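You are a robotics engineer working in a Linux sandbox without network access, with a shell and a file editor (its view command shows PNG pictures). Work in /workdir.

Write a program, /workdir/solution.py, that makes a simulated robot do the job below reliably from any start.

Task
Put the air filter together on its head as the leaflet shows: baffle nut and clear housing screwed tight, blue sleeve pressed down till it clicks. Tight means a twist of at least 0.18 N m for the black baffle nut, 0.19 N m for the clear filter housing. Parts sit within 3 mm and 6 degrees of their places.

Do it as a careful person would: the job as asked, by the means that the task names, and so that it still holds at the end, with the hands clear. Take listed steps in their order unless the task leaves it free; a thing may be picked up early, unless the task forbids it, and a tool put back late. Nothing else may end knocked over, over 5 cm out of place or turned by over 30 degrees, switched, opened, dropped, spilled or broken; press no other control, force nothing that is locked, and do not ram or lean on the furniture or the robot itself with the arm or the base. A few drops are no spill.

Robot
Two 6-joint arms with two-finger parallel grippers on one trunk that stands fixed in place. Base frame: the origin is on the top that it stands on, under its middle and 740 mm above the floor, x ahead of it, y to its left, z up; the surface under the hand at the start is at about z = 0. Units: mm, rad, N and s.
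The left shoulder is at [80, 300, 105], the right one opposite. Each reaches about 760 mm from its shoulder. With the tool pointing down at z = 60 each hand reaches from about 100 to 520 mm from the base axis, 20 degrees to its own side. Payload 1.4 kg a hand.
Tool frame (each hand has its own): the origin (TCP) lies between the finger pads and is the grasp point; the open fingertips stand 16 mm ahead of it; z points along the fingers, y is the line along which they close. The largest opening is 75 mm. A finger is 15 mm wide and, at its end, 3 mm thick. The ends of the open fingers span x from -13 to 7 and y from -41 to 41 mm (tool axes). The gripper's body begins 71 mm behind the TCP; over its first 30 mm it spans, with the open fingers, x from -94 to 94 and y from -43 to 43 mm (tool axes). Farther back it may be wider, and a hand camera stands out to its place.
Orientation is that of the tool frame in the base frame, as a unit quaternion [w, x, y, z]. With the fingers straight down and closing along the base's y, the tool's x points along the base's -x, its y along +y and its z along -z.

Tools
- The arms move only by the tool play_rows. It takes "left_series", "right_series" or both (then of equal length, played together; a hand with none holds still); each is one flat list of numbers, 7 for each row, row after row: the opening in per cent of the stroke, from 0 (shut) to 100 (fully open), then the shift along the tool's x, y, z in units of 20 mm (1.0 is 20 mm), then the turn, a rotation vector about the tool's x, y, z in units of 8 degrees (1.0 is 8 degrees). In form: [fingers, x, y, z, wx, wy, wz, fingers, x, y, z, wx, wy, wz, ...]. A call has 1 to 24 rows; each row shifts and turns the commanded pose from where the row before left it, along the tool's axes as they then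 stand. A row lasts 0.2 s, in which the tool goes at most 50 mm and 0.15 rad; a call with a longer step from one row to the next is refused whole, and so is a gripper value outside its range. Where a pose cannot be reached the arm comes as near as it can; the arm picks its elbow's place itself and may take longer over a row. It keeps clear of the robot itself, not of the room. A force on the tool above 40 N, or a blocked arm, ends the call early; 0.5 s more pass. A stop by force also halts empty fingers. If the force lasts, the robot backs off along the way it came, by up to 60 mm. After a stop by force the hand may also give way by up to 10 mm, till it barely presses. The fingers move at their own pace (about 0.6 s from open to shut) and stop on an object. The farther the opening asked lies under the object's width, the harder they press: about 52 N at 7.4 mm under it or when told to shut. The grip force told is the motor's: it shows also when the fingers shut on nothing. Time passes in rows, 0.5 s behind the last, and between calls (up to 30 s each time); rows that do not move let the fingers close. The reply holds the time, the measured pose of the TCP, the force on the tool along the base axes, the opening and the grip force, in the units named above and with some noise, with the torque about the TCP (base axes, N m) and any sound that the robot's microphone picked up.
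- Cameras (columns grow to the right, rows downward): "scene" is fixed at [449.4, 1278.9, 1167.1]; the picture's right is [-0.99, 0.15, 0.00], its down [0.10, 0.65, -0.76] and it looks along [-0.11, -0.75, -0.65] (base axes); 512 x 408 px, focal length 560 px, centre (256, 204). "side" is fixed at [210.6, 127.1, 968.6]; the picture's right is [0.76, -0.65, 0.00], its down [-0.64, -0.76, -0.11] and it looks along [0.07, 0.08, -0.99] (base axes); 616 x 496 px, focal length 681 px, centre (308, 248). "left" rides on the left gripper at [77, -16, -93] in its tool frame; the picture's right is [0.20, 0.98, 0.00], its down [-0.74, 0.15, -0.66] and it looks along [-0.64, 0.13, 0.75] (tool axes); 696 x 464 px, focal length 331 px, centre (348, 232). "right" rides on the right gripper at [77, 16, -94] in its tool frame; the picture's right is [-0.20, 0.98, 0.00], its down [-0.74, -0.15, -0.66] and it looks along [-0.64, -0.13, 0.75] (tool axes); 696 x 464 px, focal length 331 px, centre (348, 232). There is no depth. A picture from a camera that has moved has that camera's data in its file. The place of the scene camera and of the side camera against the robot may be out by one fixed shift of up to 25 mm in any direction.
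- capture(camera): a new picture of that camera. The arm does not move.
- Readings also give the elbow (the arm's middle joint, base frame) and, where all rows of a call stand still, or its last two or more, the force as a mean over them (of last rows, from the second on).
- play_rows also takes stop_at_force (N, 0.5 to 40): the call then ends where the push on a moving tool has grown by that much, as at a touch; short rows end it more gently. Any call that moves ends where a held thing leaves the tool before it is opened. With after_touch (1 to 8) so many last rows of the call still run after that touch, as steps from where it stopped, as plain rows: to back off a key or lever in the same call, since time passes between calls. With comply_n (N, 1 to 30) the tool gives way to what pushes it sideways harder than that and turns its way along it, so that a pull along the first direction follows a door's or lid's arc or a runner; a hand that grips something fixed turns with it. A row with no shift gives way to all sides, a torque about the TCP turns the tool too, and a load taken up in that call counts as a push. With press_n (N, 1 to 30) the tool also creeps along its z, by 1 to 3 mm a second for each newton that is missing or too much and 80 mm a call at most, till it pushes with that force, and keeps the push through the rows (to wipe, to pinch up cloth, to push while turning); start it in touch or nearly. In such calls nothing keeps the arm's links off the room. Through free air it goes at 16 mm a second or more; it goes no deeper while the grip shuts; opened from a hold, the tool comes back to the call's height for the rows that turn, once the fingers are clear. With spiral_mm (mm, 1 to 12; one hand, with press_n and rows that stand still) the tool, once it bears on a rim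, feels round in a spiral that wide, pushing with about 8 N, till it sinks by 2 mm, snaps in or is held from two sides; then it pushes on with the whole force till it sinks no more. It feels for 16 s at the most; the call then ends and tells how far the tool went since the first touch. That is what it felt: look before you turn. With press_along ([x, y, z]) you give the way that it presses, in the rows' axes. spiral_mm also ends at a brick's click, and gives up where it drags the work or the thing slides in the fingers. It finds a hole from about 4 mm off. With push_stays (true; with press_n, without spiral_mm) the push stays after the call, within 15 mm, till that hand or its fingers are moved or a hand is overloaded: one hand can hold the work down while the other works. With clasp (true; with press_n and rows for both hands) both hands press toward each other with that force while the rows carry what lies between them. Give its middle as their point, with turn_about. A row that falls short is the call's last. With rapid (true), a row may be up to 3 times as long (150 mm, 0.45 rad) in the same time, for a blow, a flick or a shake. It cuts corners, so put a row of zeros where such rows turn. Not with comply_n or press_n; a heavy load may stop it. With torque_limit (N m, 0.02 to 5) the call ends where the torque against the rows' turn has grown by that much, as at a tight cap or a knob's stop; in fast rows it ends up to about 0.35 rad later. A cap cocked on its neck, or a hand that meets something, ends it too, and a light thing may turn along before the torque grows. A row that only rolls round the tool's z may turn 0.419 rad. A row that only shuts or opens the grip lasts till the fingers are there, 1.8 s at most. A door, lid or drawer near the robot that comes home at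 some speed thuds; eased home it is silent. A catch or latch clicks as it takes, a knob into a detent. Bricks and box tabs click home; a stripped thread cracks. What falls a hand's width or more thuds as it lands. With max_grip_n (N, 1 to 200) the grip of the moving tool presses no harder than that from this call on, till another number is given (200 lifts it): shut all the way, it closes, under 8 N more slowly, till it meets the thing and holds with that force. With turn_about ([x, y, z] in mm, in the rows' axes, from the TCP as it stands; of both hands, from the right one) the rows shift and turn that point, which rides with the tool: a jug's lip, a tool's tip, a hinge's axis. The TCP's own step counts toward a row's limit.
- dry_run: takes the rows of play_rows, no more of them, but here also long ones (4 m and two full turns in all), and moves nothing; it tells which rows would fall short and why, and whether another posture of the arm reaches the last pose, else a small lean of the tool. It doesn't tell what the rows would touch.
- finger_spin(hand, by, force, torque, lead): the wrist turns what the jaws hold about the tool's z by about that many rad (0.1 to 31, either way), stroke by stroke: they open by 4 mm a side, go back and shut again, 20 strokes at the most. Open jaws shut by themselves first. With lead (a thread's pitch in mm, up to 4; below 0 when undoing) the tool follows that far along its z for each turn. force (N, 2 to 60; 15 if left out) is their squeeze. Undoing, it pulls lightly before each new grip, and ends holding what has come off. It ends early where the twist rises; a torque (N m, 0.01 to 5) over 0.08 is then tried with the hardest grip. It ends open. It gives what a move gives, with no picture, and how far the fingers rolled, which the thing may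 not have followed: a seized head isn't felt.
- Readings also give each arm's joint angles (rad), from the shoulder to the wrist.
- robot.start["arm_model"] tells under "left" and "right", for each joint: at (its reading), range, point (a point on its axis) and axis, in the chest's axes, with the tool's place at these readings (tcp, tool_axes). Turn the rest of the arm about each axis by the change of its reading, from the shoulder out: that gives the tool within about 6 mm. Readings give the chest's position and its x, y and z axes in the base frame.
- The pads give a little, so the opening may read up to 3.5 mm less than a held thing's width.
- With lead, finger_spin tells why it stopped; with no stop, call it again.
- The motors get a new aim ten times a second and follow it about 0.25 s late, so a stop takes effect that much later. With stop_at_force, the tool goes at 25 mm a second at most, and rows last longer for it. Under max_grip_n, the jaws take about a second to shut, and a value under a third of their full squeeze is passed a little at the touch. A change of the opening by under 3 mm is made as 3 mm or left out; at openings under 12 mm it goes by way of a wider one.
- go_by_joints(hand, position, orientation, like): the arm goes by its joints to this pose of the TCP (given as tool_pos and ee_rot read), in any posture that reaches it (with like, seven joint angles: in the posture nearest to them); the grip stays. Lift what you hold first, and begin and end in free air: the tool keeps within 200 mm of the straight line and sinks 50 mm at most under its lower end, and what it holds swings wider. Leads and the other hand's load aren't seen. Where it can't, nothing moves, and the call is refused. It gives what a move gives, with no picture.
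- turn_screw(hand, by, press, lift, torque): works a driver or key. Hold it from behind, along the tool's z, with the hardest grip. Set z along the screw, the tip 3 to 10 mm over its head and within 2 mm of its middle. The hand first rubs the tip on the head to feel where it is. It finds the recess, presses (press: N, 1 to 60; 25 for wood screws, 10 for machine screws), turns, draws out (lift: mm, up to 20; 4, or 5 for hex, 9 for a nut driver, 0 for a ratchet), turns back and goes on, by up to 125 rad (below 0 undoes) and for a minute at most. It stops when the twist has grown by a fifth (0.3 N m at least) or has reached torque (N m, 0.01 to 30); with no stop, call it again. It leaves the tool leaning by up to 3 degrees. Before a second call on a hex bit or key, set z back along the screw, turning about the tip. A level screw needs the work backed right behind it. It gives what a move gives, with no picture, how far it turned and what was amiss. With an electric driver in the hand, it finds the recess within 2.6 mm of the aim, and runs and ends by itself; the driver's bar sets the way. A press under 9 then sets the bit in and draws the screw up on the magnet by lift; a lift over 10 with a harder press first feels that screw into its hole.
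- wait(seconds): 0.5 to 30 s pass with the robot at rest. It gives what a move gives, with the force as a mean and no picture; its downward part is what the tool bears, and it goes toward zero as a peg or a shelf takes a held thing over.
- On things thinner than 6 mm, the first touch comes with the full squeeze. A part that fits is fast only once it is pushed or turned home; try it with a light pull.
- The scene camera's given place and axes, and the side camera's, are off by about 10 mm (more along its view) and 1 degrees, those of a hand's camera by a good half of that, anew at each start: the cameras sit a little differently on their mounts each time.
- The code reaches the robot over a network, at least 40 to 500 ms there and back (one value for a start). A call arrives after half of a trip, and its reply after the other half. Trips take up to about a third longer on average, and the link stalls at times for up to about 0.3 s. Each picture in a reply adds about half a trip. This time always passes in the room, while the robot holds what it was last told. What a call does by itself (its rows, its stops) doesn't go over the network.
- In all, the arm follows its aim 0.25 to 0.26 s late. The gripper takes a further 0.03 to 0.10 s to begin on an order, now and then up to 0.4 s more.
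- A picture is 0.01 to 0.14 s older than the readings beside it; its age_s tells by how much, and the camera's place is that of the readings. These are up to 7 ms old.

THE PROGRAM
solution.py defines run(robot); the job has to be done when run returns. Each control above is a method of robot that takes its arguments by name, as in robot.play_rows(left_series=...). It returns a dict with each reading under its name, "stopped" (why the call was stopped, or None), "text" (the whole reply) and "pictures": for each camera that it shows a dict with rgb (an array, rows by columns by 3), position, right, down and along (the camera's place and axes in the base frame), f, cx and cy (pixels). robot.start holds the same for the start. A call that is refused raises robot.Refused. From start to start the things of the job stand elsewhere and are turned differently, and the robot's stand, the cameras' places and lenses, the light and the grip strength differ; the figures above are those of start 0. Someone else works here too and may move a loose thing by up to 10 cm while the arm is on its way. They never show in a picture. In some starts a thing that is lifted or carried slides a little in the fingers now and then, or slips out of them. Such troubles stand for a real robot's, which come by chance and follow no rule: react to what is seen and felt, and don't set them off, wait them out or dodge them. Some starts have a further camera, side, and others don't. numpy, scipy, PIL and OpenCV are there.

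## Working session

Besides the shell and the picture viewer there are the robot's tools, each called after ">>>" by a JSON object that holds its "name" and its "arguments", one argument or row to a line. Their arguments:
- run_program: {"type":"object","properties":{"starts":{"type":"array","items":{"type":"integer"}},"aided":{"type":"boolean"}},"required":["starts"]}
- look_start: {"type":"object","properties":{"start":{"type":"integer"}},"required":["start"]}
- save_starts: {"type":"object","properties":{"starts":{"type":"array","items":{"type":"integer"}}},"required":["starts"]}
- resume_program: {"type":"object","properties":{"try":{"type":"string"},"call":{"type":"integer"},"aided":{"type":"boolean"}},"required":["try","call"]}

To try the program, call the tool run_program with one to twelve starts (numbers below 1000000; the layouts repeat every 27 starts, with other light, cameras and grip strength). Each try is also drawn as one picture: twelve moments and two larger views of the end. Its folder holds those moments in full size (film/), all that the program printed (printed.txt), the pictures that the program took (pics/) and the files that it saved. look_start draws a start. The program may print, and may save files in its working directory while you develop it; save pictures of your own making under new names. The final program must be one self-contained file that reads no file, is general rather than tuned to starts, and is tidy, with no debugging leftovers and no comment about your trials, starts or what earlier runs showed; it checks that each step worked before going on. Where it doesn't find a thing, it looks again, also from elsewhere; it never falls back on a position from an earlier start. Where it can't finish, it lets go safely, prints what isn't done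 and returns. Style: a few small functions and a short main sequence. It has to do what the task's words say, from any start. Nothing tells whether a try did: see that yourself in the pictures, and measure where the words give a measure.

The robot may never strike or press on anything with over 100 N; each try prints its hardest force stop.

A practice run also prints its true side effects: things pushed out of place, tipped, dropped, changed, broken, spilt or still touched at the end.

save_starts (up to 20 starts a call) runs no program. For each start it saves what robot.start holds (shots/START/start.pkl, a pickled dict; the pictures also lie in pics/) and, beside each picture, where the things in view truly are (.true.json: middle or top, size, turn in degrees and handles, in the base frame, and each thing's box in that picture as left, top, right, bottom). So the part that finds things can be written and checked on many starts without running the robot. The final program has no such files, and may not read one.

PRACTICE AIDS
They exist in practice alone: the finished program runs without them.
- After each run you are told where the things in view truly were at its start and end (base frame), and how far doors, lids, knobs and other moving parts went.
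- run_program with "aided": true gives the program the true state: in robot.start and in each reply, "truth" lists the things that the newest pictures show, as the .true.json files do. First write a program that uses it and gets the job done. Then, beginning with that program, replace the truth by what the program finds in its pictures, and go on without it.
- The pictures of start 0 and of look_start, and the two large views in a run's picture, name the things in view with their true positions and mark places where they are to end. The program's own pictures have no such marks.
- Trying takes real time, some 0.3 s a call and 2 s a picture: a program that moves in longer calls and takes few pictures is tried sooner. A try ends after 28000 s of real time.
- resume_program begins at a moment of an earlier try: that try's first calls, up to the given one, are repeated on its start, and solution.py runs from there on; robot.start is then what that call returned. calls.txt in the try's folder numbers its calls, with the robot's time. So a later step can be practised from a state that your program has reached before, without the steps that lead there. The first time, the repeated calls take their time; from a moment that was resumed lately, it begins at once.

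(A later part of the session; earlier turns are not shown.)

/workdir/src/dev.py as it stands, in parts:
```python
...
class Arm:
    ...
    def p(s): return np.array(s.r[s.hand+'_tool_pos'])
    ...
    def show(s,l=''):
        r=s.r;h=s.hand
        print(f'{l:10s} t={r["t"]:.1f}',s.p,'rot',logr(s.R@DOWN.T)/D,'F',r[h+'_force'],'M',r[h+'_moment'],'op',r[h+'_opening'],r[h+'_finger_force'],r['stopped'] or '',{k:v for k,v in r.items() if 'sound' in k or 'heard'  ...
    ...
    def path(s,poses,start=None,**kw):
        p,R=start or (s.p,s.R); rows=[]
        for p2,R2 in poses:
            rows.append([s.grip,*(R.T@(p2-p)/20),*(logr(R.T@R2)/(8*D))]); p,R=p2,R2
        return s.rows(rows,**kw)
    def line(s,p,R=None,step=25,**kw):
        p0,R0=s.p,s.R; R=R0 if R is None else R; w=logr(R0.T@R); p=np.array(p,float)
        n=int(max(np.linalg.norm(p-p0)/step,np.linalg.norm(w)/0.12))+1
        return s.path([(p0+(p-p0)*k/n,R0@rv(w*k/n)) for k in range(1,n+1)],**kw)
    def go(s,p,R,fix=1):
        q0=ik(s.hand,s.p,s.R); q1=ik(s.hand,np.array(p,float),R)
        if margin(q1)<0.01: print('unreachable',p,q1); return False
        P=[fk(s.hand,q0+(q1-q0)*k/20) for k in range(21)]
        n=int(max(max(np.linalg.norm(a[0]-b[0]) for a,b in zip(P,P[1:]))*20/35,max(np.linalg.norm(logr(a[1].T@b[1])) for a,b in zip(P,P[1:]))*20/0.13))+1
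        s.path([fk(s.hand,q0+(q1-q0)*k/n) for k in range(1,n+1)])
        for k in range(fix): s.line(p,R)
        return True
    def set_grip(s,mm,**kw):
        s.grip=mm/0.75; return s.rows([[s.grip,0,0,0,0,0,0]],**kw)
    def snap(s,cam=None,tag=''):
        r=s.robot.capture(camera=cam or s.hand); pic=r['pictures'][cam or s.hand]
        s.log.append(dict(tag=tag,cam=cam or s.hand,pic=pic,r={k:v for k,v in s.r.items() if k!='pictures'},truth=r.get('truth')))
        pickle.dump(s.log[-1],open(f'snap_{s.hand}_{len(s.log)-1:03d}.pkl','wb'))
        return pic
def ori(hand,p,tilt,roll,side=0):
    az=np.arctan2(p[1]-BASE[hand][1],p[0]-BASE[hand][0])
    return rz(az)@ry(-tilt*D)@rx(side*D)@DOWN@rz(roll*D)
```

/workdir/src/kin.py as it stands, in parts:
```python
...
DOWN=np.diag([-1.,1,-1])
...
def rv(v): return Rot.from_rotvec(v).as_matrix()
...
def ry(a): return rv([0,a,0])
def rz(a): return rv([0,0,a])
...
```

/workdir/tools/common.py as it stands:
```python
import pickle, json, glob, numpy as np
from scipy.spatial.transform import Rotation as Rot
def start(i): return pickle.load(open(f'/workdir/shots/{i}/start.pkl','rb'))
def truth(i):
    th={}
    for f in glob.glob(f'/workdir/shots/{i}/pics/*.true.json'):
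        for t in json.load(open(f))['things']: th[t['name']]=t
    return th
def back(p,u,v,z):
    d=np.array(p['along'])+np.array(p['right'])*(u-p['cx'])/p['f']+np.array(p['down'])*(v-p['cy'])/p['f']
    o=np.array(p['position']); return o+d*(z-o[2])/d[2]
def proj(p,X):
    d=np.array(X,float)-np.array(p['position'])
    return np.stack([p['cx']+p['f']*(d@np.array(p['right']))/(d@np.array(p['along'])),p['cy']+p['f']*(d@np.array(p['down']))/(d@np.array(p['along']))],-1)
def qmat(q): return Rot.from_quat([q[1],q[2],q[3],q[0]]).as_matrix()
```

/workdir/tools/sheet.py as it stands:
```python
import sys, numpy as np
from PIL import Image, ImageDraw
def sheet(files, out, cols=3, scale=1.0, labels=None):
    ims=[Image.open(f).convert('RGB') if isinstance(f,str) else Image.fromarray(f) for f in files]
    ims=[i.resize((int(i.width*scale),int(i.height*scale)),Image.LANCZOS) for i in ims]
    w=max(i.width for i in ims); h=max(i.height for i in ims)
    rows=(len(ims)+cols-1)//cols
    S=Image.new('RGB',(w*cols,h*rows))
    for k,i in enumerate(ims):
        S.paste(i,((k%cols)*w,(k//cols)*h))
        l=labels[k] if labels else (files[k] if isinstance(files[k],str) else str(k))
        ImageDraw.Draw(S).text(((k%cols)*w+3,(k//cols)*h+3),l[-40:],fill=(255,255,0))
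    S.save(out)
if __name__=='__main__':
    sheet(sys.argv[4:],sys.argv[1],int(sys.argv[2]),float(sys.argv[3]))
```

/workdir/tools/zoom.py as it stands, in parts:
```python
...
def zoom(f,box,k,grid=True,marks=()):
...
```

View /workdir/view/a.png

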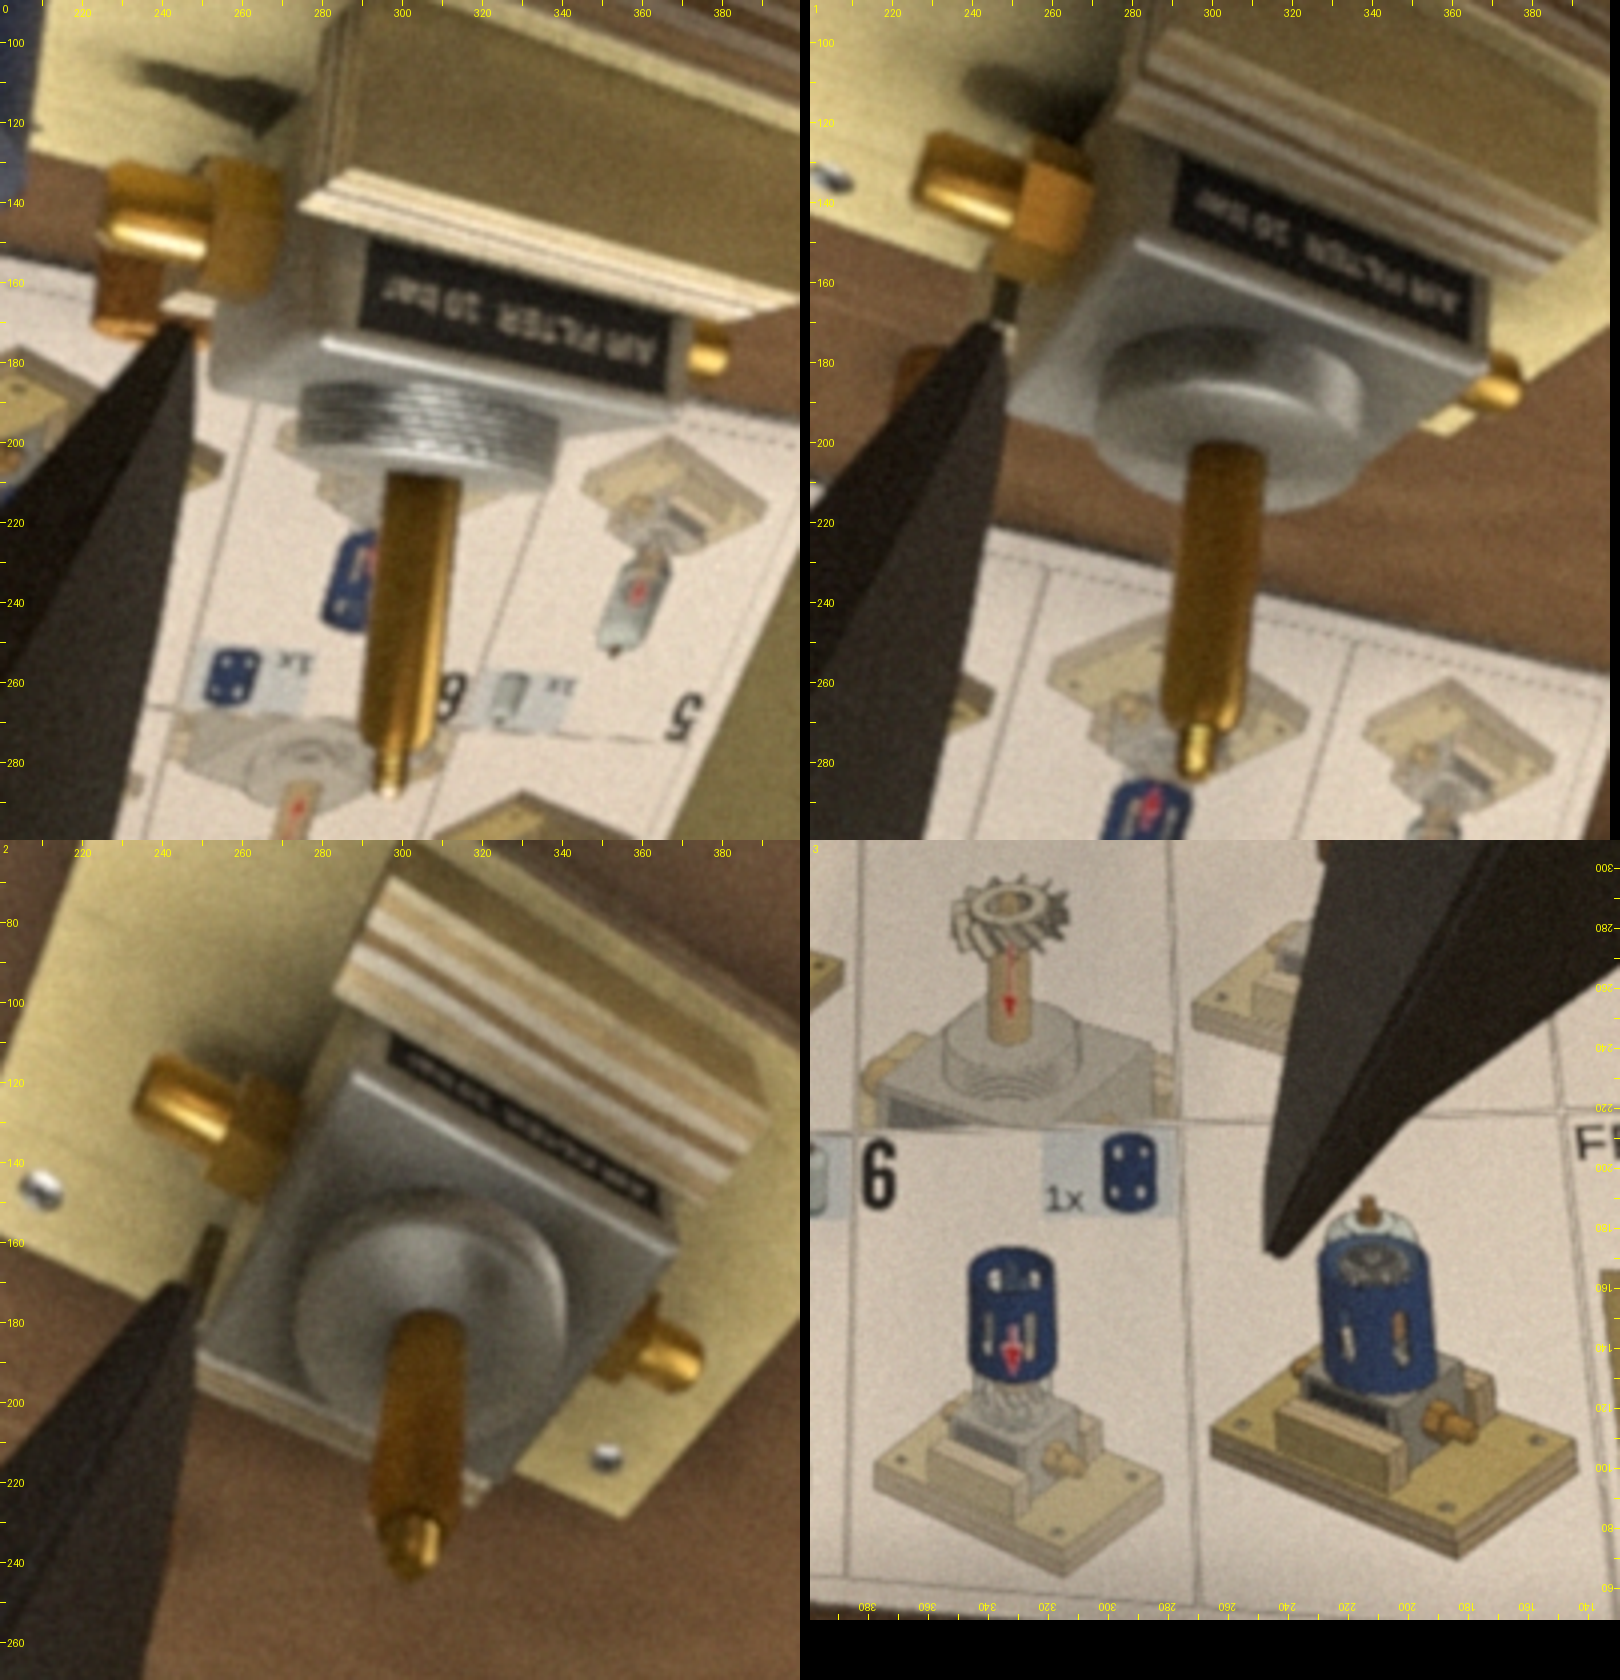

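```bash
cd /workdir; cat > /tmp/a.py <<'E'
import sys; sys.path[:0]=['tools','src']
from common import *; from kin import *
from scipy.optimize import least_squares
S=lambda x,y,c=0,r=0: ((x-661*c)/.95,(y-440*r)/.95)
# fixture frame: x along the long side, label side = +y ; names by sign
obs={22:{'P-+':S(233,64),'P++':S(394,159),'P+-':S(331,233),'P--':S(189,173),'S-+':S(242,89),'S++':S(375,161),'S+-':S(326,221),'S--':S(206,170)},
25:{'P-+':S(889,8,1),'P++':S(1074,130,1),'P+-':(356,229),'P--':S(840,145,1),'S-+':S(901,40,1),'S++':S(1051,135,1),'S+-':(351,214),'S--':(209.5,147),'B-+':(288.5,117.5),'B++':(369.5,161.5),'B--':(248,188),'T':(305,234),'C-+':(297.5,68),'C++':(392,128),'D-+':(282.5,97),'D++':(375,151)},
29:{'T':(295.5,281),'B-+':(281,149),'B++':(369,181),'B--':(248,192),'P++':S(1747,129,2),'P--':S(1497,129,2),'S-+':S(1546,44,2),'S++':S(1722,132,2),'S--':(205,134),'C-+':(286,97),'C++':(398,146),'D-+':(275,118),'D++':(382,160)},
32:{'T':(296.5,288),'B-+':(280,175),'B++':(367,193),'P++':S(437,572,0,1),'S++':S(408,574,0,1),'S-+':S(216,506,0,1),'C-+':(287,131),'D-+':(274,141),'D++':(383,170),'B--':(252,185)},
48:{'P+-':S(999,1051,1,2),'P++':S(899,1049,1,2),'S+-':S(990,1040,1,2),'S++':S(912,1038,1,2),'P--':S(1033,892,1,2),'S--':S(1017,906,1,2),'S-+':S(922,884,1,2)},
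}
obs[48]={k[0]+('-' if k[1]=='+' else '+')+k[2]:v for k,v in obs[48].items()}
def pt(n,g):
    if n=='T': return np.array([0,0,g[7]])
    sx=1 if n[1]=='+' else -1; sy=1 if n[2]=='+' else -1
    return np.array({'P':[70*sx,g[0]*sy,12],'S':[g[1]*sx,g[2]*sy,12],'B':[g[3]*sx,g[4]*sy,g[5]],'C':[g[6]*sx,g[8]*sy,g[9]],'D':[g[6]*sx,g[10]*sy,g[9]]}[n[0]],float)
cams={k:json.load(open(f'runs/005_start4/pics/{k:03d}_left.json')) for k in obs}
def res(x,sign):
    g=x[:11]; F=x[11:14]; out=[]
    for i,k in enumerate(obs):
        c=cams[k]; e=x[14+6*i:20+6*i]; M=rv(e[3:])@np.array([c['right'],c['down'],c['along']]).T
        for n,uv in obs[k].items():
            X=rz(F[2])@(pt(n,g))+[F[0],F[1],0]; d=M.T@(X-c['position']-e[:3]); out+=list(d[:2]/d[2]*c['f']+[347.5,231.5]-np.array(uv))
        out+=list(e[:3]/50)+list(e[3:]/.5)
    return np.array(out)
x0=np.r_[50,60,40,25,25,50,35,110,37,37,25,357,176,45*D,np.zeros(6*len(obs))]
s=least_squares(res,x0,args=(1,),loss='soft_l1'); print(s.x[:14],s.x[13]/D,np.abs(s.fun).max(),np.std(s.fun))
for i,k in enumerate(obs): e=s.x[14+6*i:20+6*i]; print(k,e[:3],e[3:]/D)
E
python3 /tmp/a.py
```

```text
[ 49.88  58.4   38.31  26.75  26.87  49.2   32.47 107.01  46.05  33.8   28.47 355.02 164.85   0.8 ] 45.728743215768965 4.740286958827767 0.8511997093619437
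22 [  0.52  -1.82 -14.83] [ 2.62 -1.95 -0.88]
25 [ -0.1   -0.02 -14.51] [ 2.24 -1.89 -0.74]
29 [  2.23   2.91 -13.45] [ 1.61 -2.6  -0.01]
32 [ 4.82 -0.42 -9.5 ] [ 1.7  -2.16  1.24]
48 [-7.54 -0.62 -8.07] [ 1.2  -1.61 -0.27]
```

```bash
cd /workdir; cat > /tmp/main.py <<'E'
def run(robot):
    a=Arm(robot,'left'); b=Arm(robot,'right')
    def sync(x,y): y.r=x.r
    # right hand looks toward +y, camera nearly level
    pr=np.array([250,-120,230.]); Rr=rz(75*D)@ry(-42*D)@DOWN
    b.go([330,-280,230],ori('right',[330,-280,230],25,0)); b.go(pr,Rr); b.set_grip(75); sync(b,a)
    P=np.array([270,60,150.])
    a.go([330,280,200],ori('left',[330,280,200],20,0))
    for yaw in (-75,-130,-165,0,40):
        R=rz(yaw*D)@DOWN
        if a.go(P-[0,0,10]+rz(yaw*D)@[-20,0,0],R):
            a.show(); b.r=a.r; b.snap(); b.snap('side'); b.snap('scene')
    a.set_grip(30); b.r=a.r; b.snap()
    a.go(P,rz(0)@DOWN); b.r=a.r; b.snap()
E
cat src/kin.py src/dev.py /tmp/main.py > solution.py
```

```text
(no output)
```

>>> {"name": "run_program", "arguments": {
  "starts": [28]
}}

```text
start 28: the program ran to its end; ended at 36 s after 37 calls; force stops 0; side effects: none; picture: runs/006_start28/film.png
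truly, at the start (base frame, mm): white swirl ring middle [243.0, -1.0, 5.0], turned -14.0 degrees; bronze filter element middle [287.0, 235.0, 16.0], turned 0.0 degrees; black baffle nut middle [392.0, 68.0, 6.0], turned 62.0 degrees; clear filter housing middle [379.0, -158.0, 23.0], turned 74.0 degrees; blue guard sleeve middle [115.0, 80.0, 31.0], turned -169.0 degrees; filter leaflet middle [567.0, -15.0, 133.0], turned -84.0 degrees
truly, at the end (base frame, mm): white swirl ring middle [243.0, -1.0, 5.0], turned -14.0 degrees; bronze filter element middle [287.0, 235.0, 16.0], turned 0.0 degrees; black baffle nut middle [392.0, 68.0, 6.0], turned 62.0 degrees; clear filter housing middle [379.0, -158.0, 23.0], turned 74.0 degrees; blue guard sleeve middle [115.0, 80.0, 31.0], turned -169.0 degrees; filter leaflet middle [567.0, -15.0, 133.0], turned -84.0 degrees
           t=12.8 [264.9  79.4 139.8] rot [  0.     0.25 -75.21] F [-4.0, 5.4, -2.6] M [-0.06, -0.04, 0.0] op 75.1 0.1  
           t=16.8 [282.9  74.9 139.9] rot [  -0.29    0.14 -129.95] F [1.9, -1.6, 1.9] M [0.02, 0.03, -0.03] op 75.1 0.1  
           t=20.3 [288.6  65.2 140. ] rot [  -0.    -0.  -165.3] F [1.6, -3.6, 1.8] M [0.02, -0.04, 0.04] op 75.1 0.1  
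           t=27.2 [250.2  59.3 140.6] rot [-0.11  0.   -0.23] F [-3.2, 2.4, -2.2] M [-0.02, -0.02, 0.0] op 75.1 0.0  
           t=30.7 [254.1  47.4 139.9] rot [ 0.23  0.   40.24] F [3.5, -3.0, 2.3] M [0.01, -0.02, -0.04] op 75.1 0.1
```

```bash
cd /workdir; F=($(ls runs/006_start28/pics/*right.png)); G=($(ls runs/006_start28/pics/*scene.png)); python3 tools/sheet.py view/a.png 3 0.95 ${F[@]:1:7} ${G[4]} ${G[3]}
```

```text
(no output)
```

View /workdir/view/a.png

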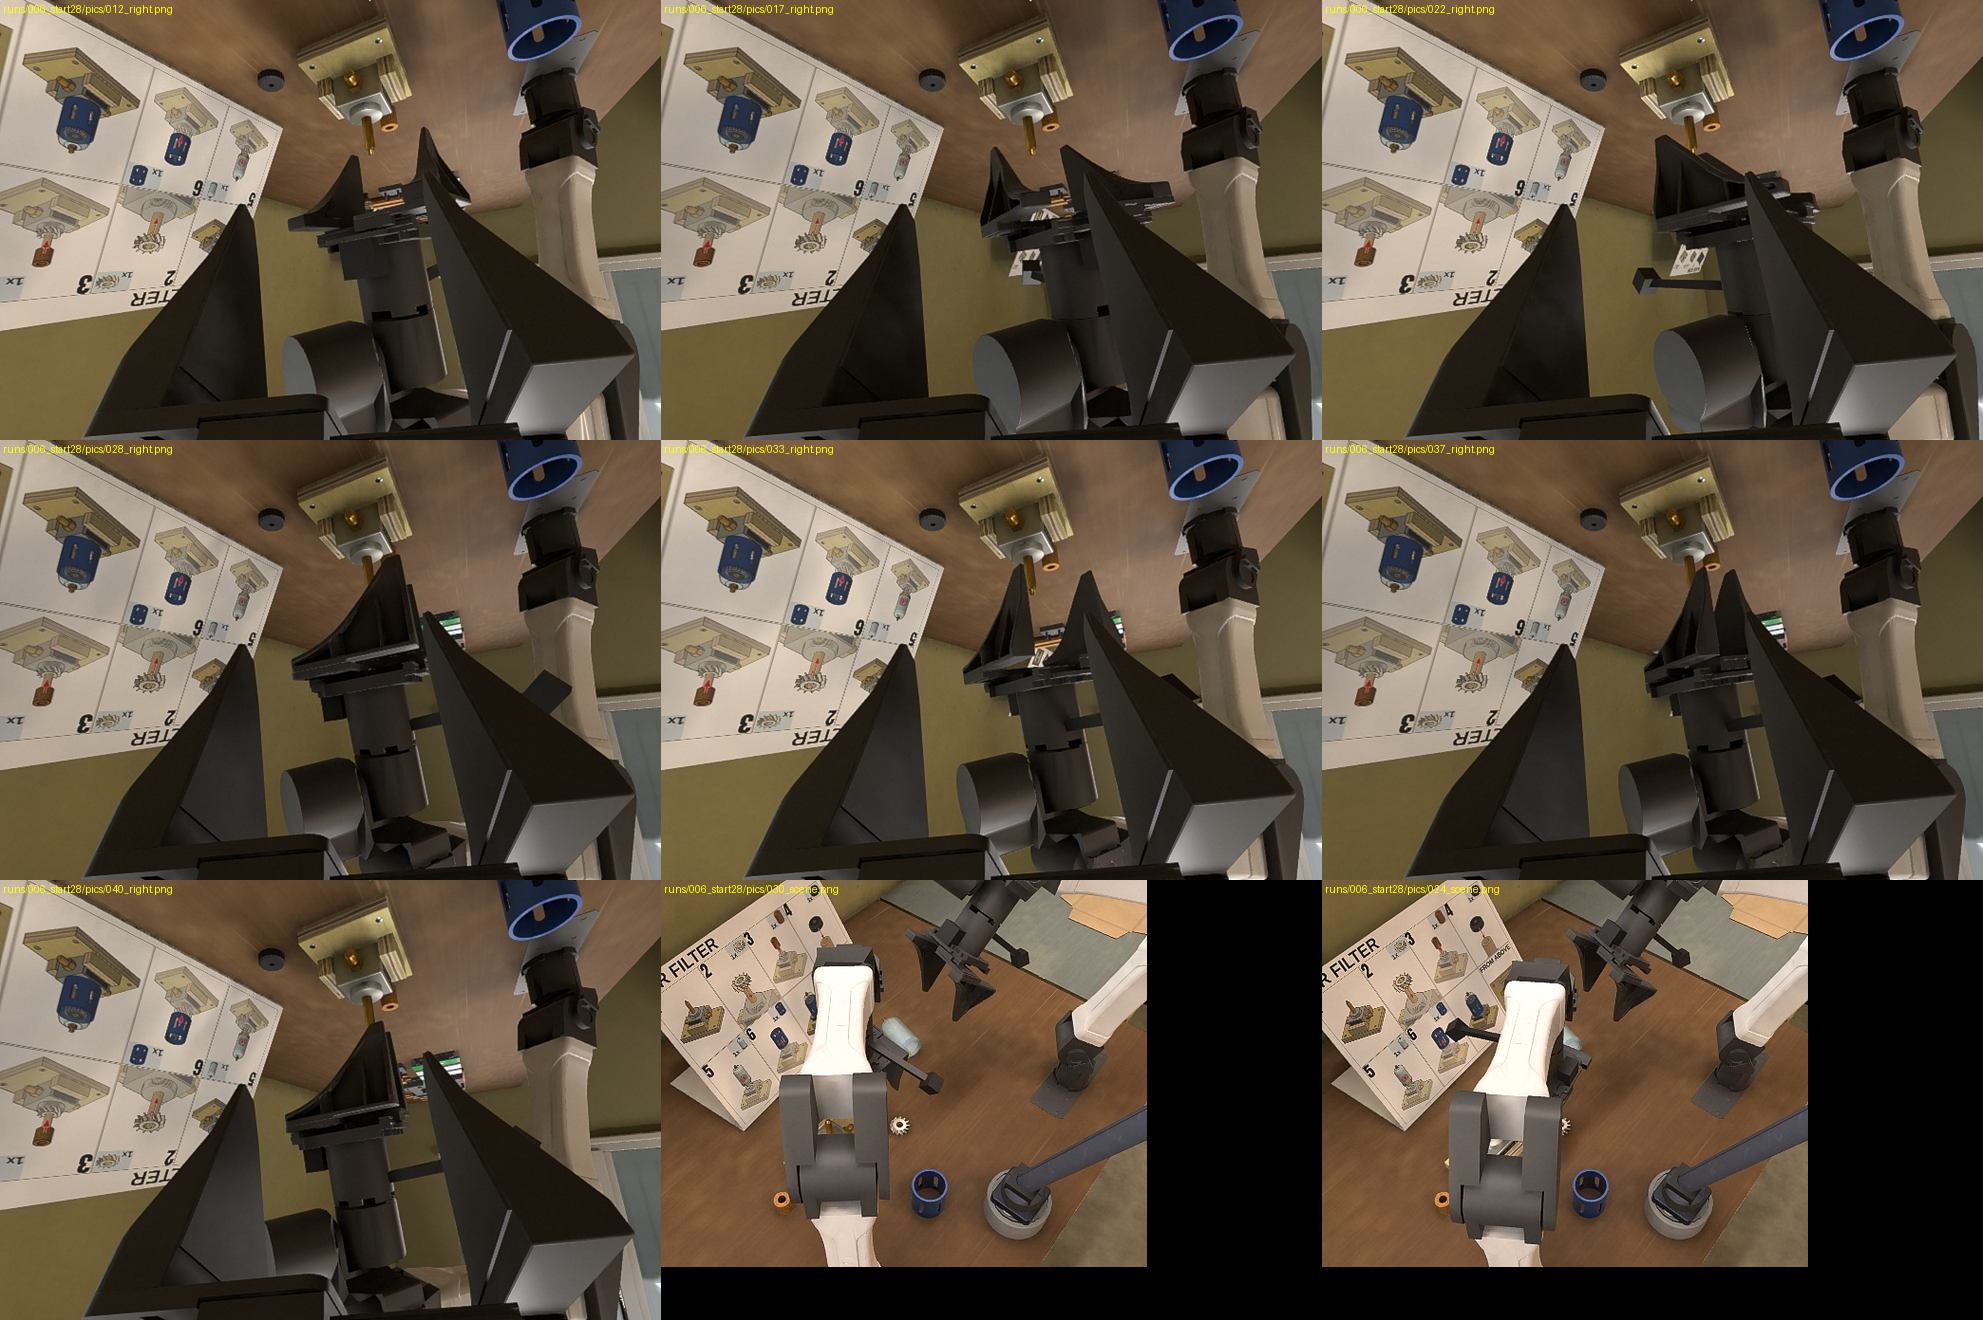

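```bash
cd /workdir; cat > /tmp/a.py <<'E'
import sys; sys.path[:0]=['tools','src']
from common import *; from kin import *; from zoom import *; from sheet import sheet
import cv2
ims=[]
def box(lo,hi):
    C=[[ (lo,hi)[i>>k&1][k] for k in range(3)] for i in range(8)]
    return [(C[i],C[i|1<<k]) for i in range(8) for k in range(3) if not i>>k&1]
L=box([-94,-43,-101],[94,43,-71])
def finger(s):
    A=[[-13,37.5,16],[7,37.5,16],[7,41,16],[-13,41,16]]; B=[[-90,37.5,-58],[10,37.5,-58],[10,68,-58],[-90,68,-58]]
    A=np.array(A)*[1,s,1];B=np.array(B)*[1,s,1]
    return [(A[i],B[i]) for i in range(4)]+[(B[i],B[(i+1)%4]) for i in range(4)]+[(A[i],A[(i+1)%4]) for i in range(4)]
L+=finger(1)+finger(-1)+[([-44,0,-71],[-44,0,-166]),([77,-16,-93],[-44,0,-110])]
for k in (0,3,6,9):
    s=pickle.load(open(f'runs/006_start28/snap_right_{k:03d}.pkl','rb')); p=s['pic']; R=qmat(s['r']['left_ee_rot']); t=np.array(s['r']['left_tool_pos'])
    im=(255*(p['rgb']/255.)**0.6).astype(np.uint8); bx=(270,100,630,420); z=zoom(im,bx,3); 
    for a,b in L:
        u=(proj(p,np.array([t+R@a,t+R@b]))-bx[:2])*3
        cv2.line(z,tuple(map(int,u[0])),tuple(map(int,u[1])),(0,255,0),1)
    ims.append(z[::-1,::-1])
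sheet(ims,'view/a.png',2,0.85)
E
python3 /tmp/a.py
```

```text
(no output)
```

View /workdir/view/a.png

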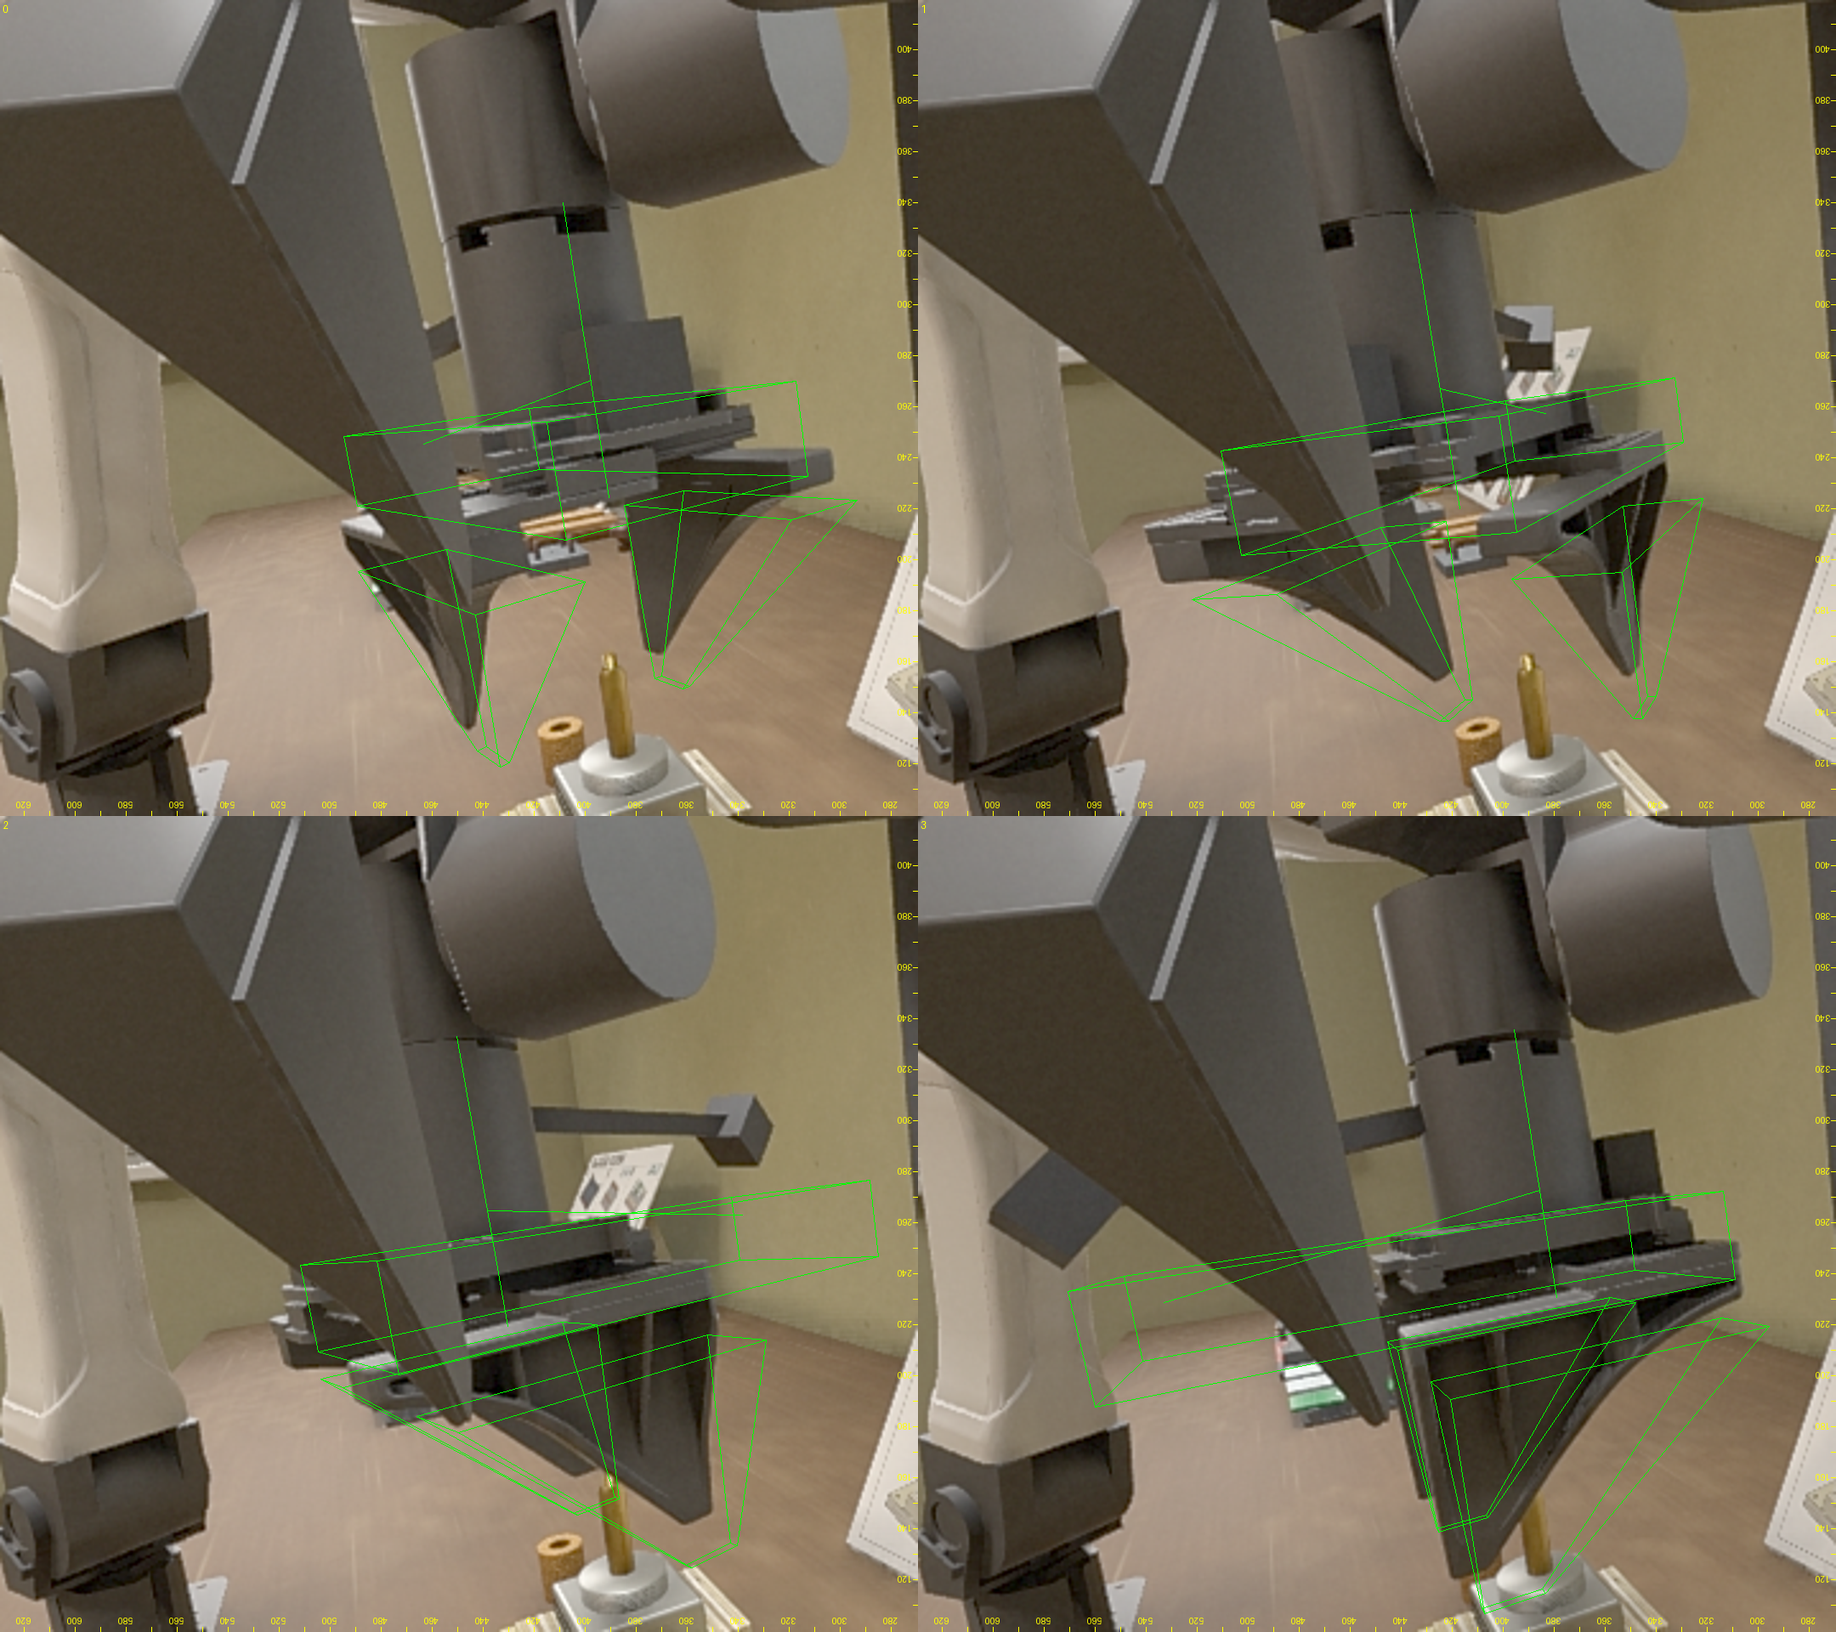

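```bash
cd /workdir; cat > /tmp/a.py <<'E'
import sys; sys.path[:0]=['tools','src']
from common import *; from kin import *; from zoom import *; from sheet import sheet
ims=[]
for f in ['runs/005_start4/pics/005_left.png','runs/005_start4/pics/010_left.png','runs/005_start4/pics/014_left.png','shots/8/pics/000_left.png']:
    im=(255*np.clip(np.array(Image.open(f).convert('RGB'))/160.,0,1)**0.6).astype(np.uint8)
    ims.append(zoom(im,(0,150,696,464),2)[:, :])
sheet(ims,'view/a.png',1,1)
E
python3 /tmp/a.py; grep -E "t=" runs/005_start4/printed.txt | head -8
```

```text
           t=2.5 [400.9 290.3 220.5] rot [ -0.46 -24.84  -1.5 ] F [-1.5, -0.3, -2.3] M [-0.03, -0.05, 0.05] op 75.1 0.1  
           t=4.1 [400.8 290.2 220.7] rot [ -0.46 -24.96  -1.5 ] F [1.4, 0.0, -1.1] M [-0.05, 0.0, 0.06] op 75.1 0.0  
           t=5.6 [399.5 290.2 221.3] rot [ -0.23 -25.07  -1.62] F [3.8, 0.8, 2.3] M [0.0, -0.01, 0.0] op 59.9 0.1  
           t=7.2 [399.3 291.1 221.1] rot [ -0.12 -25.07  -1.39] F [2.7, -0.4, 1.9] M [0.0, 0.03, 0.03] op 45.0 0.0  
           t=8.8 [399.4 291.4 221.1] rot [ -0.23 -25.07  -1.73] F [0.4, -0.2, -0.6] M [0.04, -0.02, 0.04] op 30.1 0.1  
           t=10.4 [399.9 291.2 221.7] rot [ -0.12 -25.18  -1.73] F [0.0, -0.3, -0.1] M [-0.01, 0.0, 0.03] op 14.9 0.1  
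           t=11.9 [399.9 291.2 221.7] rot [ -0.12 -25.18  -1.73] F [0.3, -0.2, -0.5] M [-0.01, 0.01, 0.01] op 0.0 45.1  
           t=16.8 [296.4 201.2 159.3] rot [  0.12   0.46 -22.84] F [-3.4, 1.3, -1.7] M [-0.01, -0.02, -0.02] op 74.5 0.1  
```

View /workdir/view/a.png

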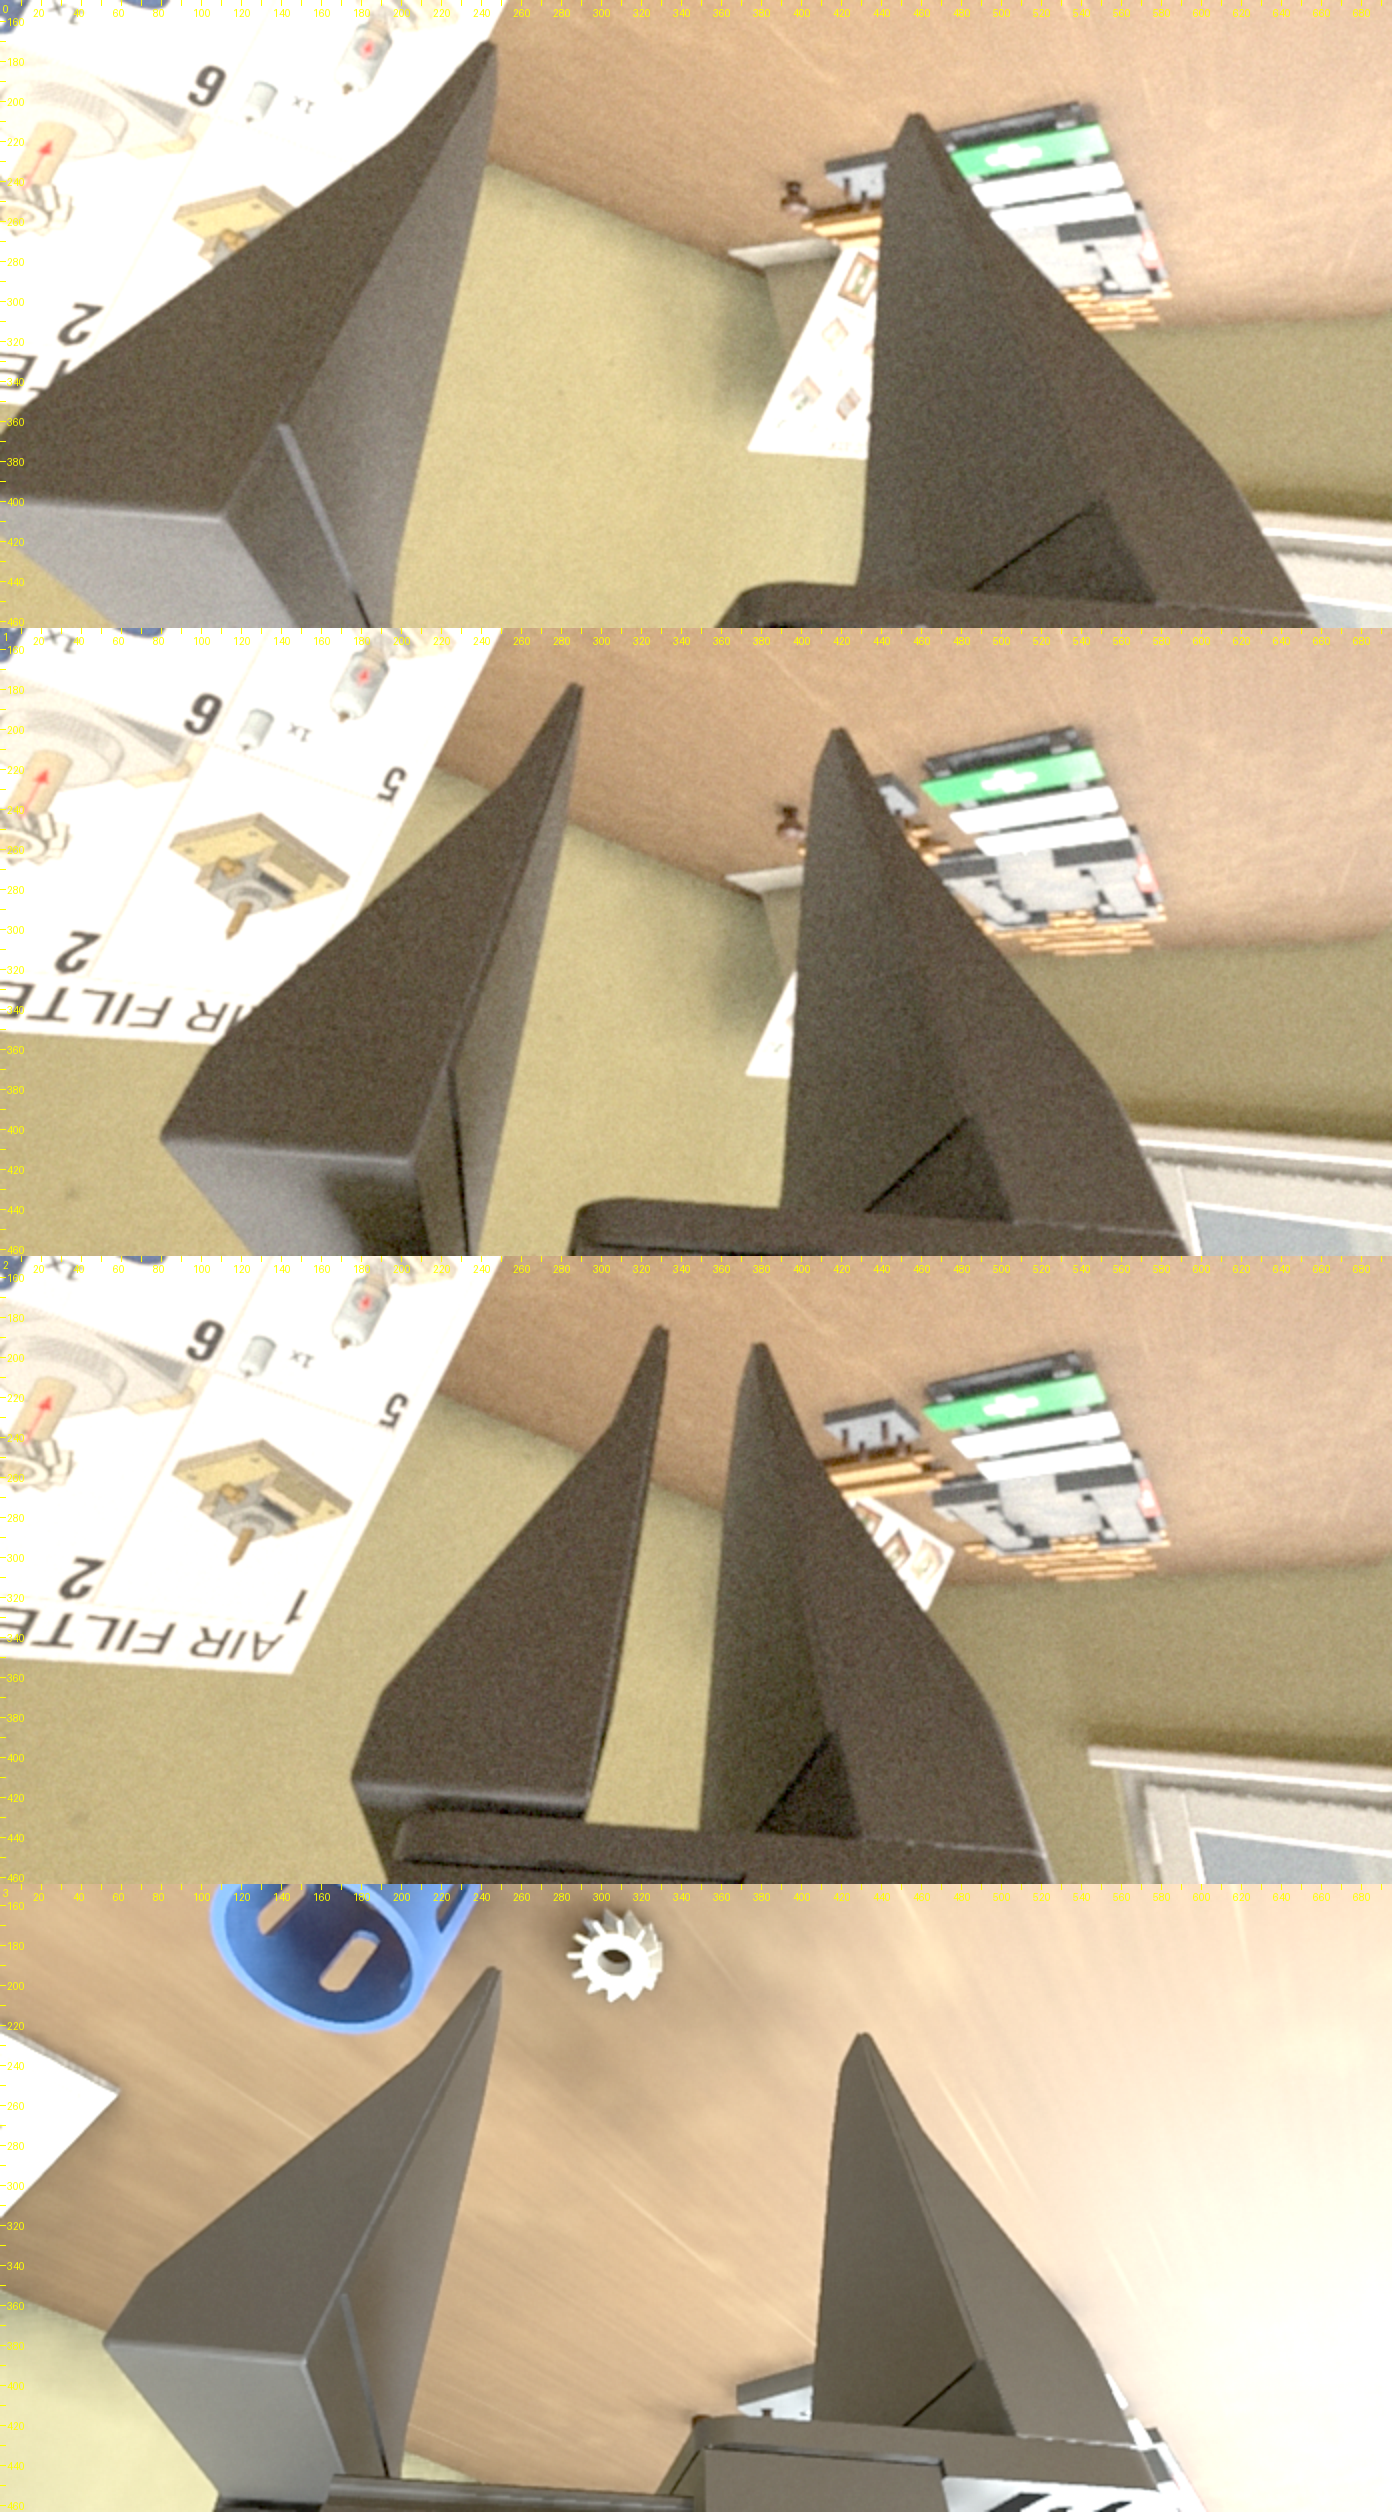

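```bash
cd /workdir; cat > /tmp/a.py <<'E'
import sys; sys.path[:0]=['tools','src']
from common import *; from kin import *
from scipy.optimize import least_squares
obs={'V0':{(75,-1):(241,172),(75,1):(461,207),(45,-1):(284,177),(45,1):(422,200),(15,-1):(327,184),(15,1):(383,193)},
'V1':{(75,-1):(199,216),(75,1):(491,256),(45,-1):(254,223),(45,1):(446,249),(15,-1):(306,230),(15,1):(399,240)},
'V2':{(75,1):(611,381),(45,-1):(107,359),(45,1):(552,376),(15,-1):(191,365),(15,1):(492,371)},
'V3':{(45,-1):(80,404),(15,-1):(176,412)},
'U3':{(75,-1):(110,407),(45,-1):(205,414),(15,-1):(293,421)},
'W0':{(75,-1):(246,173),(75,1):(454,206),(45,-1):(290,179),(45,1):(416,200),(15,1):(376,193),(15,-1):(333,186)},
'W1':{(75,1):(444,222),(45,1):(407,217),(15,1):(368,212),(75,-1):(247,192)},
'N':{(75,-1):(140,362),(45,-1):(225,369),(75,1):(549,400),(45,1):(484,394),(15,1):(415,387)},
'C':{(75,1):(372,443),(45,1):(291,437),(15,1):(203,430)}}
names=list(obs)
C0=np.array([77.5,-16.2,-93.25]); al=np.array([-.643,.133,.754]); al/=np.linalg.norm(al); ri=np.array([.2025,.979,0]); ri-=al*(al@ri); ri/=np.linalg.norm(ri); M0=np.array([ri,np.cross(al,ri),al]).T
def res(x):
    e=x[:6]; M=rv(e[3:])@M0; out=list(e[:3]/5)+list(e[3:]/(0.5*D))
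    for i,n in enumerate(names):
        for (o,s),uv in obs[n].items():
            X=x[6+3*i:9+3*i]*[1,s,1]+[0,s*o/2,0]; d=M.T@(X-C0-e[:3]); out+=list(d[:2]/d[2]*331.3+[347.5,231.5]-np.array(uv))
    W=x[6+3*names.index('W0'):][:3]; out+=[(W[0]-3)/2,(W[2]-16)/.5]
    return np.array(out)
s=least_squares(res,np.r_[np.zeros(6),np.tile([5,5,-20.],len(names))],loss='soft_l1'); print(s.x[:3],s.x[3:6]/D,np.std(s.fun))
for i,n in enumerate(names): print(n,s.x[6+3*i:9+3*i])
e=s.x[:6]; M=rv(e[3:])@M0
for o,sg,uv in [(75,-1,(196,464)),(75,-1,(243,230)),(75,1,(429,440)),(75,1,(438,300)),(45,-1,(240,464)),(45,1,(390,437)),(15,1,(349,434)),(15,1,(360,300))]:
    d=M@[(uv[0]-347.5)/331.3,(uv[1]-231.5)/331.3,1]; c=C0+e[:3]; print(o,sg,c+d*(sg*o/2-c[1])/d[1])
E
python3 /tmp/a.py
```

```text
[-9.44  1.32 11.1 ] [-0.1  -0.02  0.82] 3.6602995566548207
V0 [ 4.6   2.21 15.18]
V1 [ 2.07  7.32 -7.05]
V2 [ -2.35  28.21 -44.1 ]
V3 [  3.94  24.56 -59.87]
U3 [  4.19   4.8  -60.08]
W0 [ 3.76  0.17 15.95]
W1 [-5.04 -0.16 16.66]
N [  4.51   3.53 -52.49]
C [  0.96 -34.83 -61.7 ]
75 -1 [-57.64 -37.5  -52.7 ]
75 -1 [-17.53 -37.5   10.25]
75 1 [-54.42  37.5  -43.09]
75 1 [-24.54  37.5   -5.62]
45 -1 [-30.6  -22.5  -58.58]
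45 1 [-51.24  22.5  -43.98]
15 1 [-45.77   7.5  -45.64]
15 1 [-24.52   7.5   -9.88]
```

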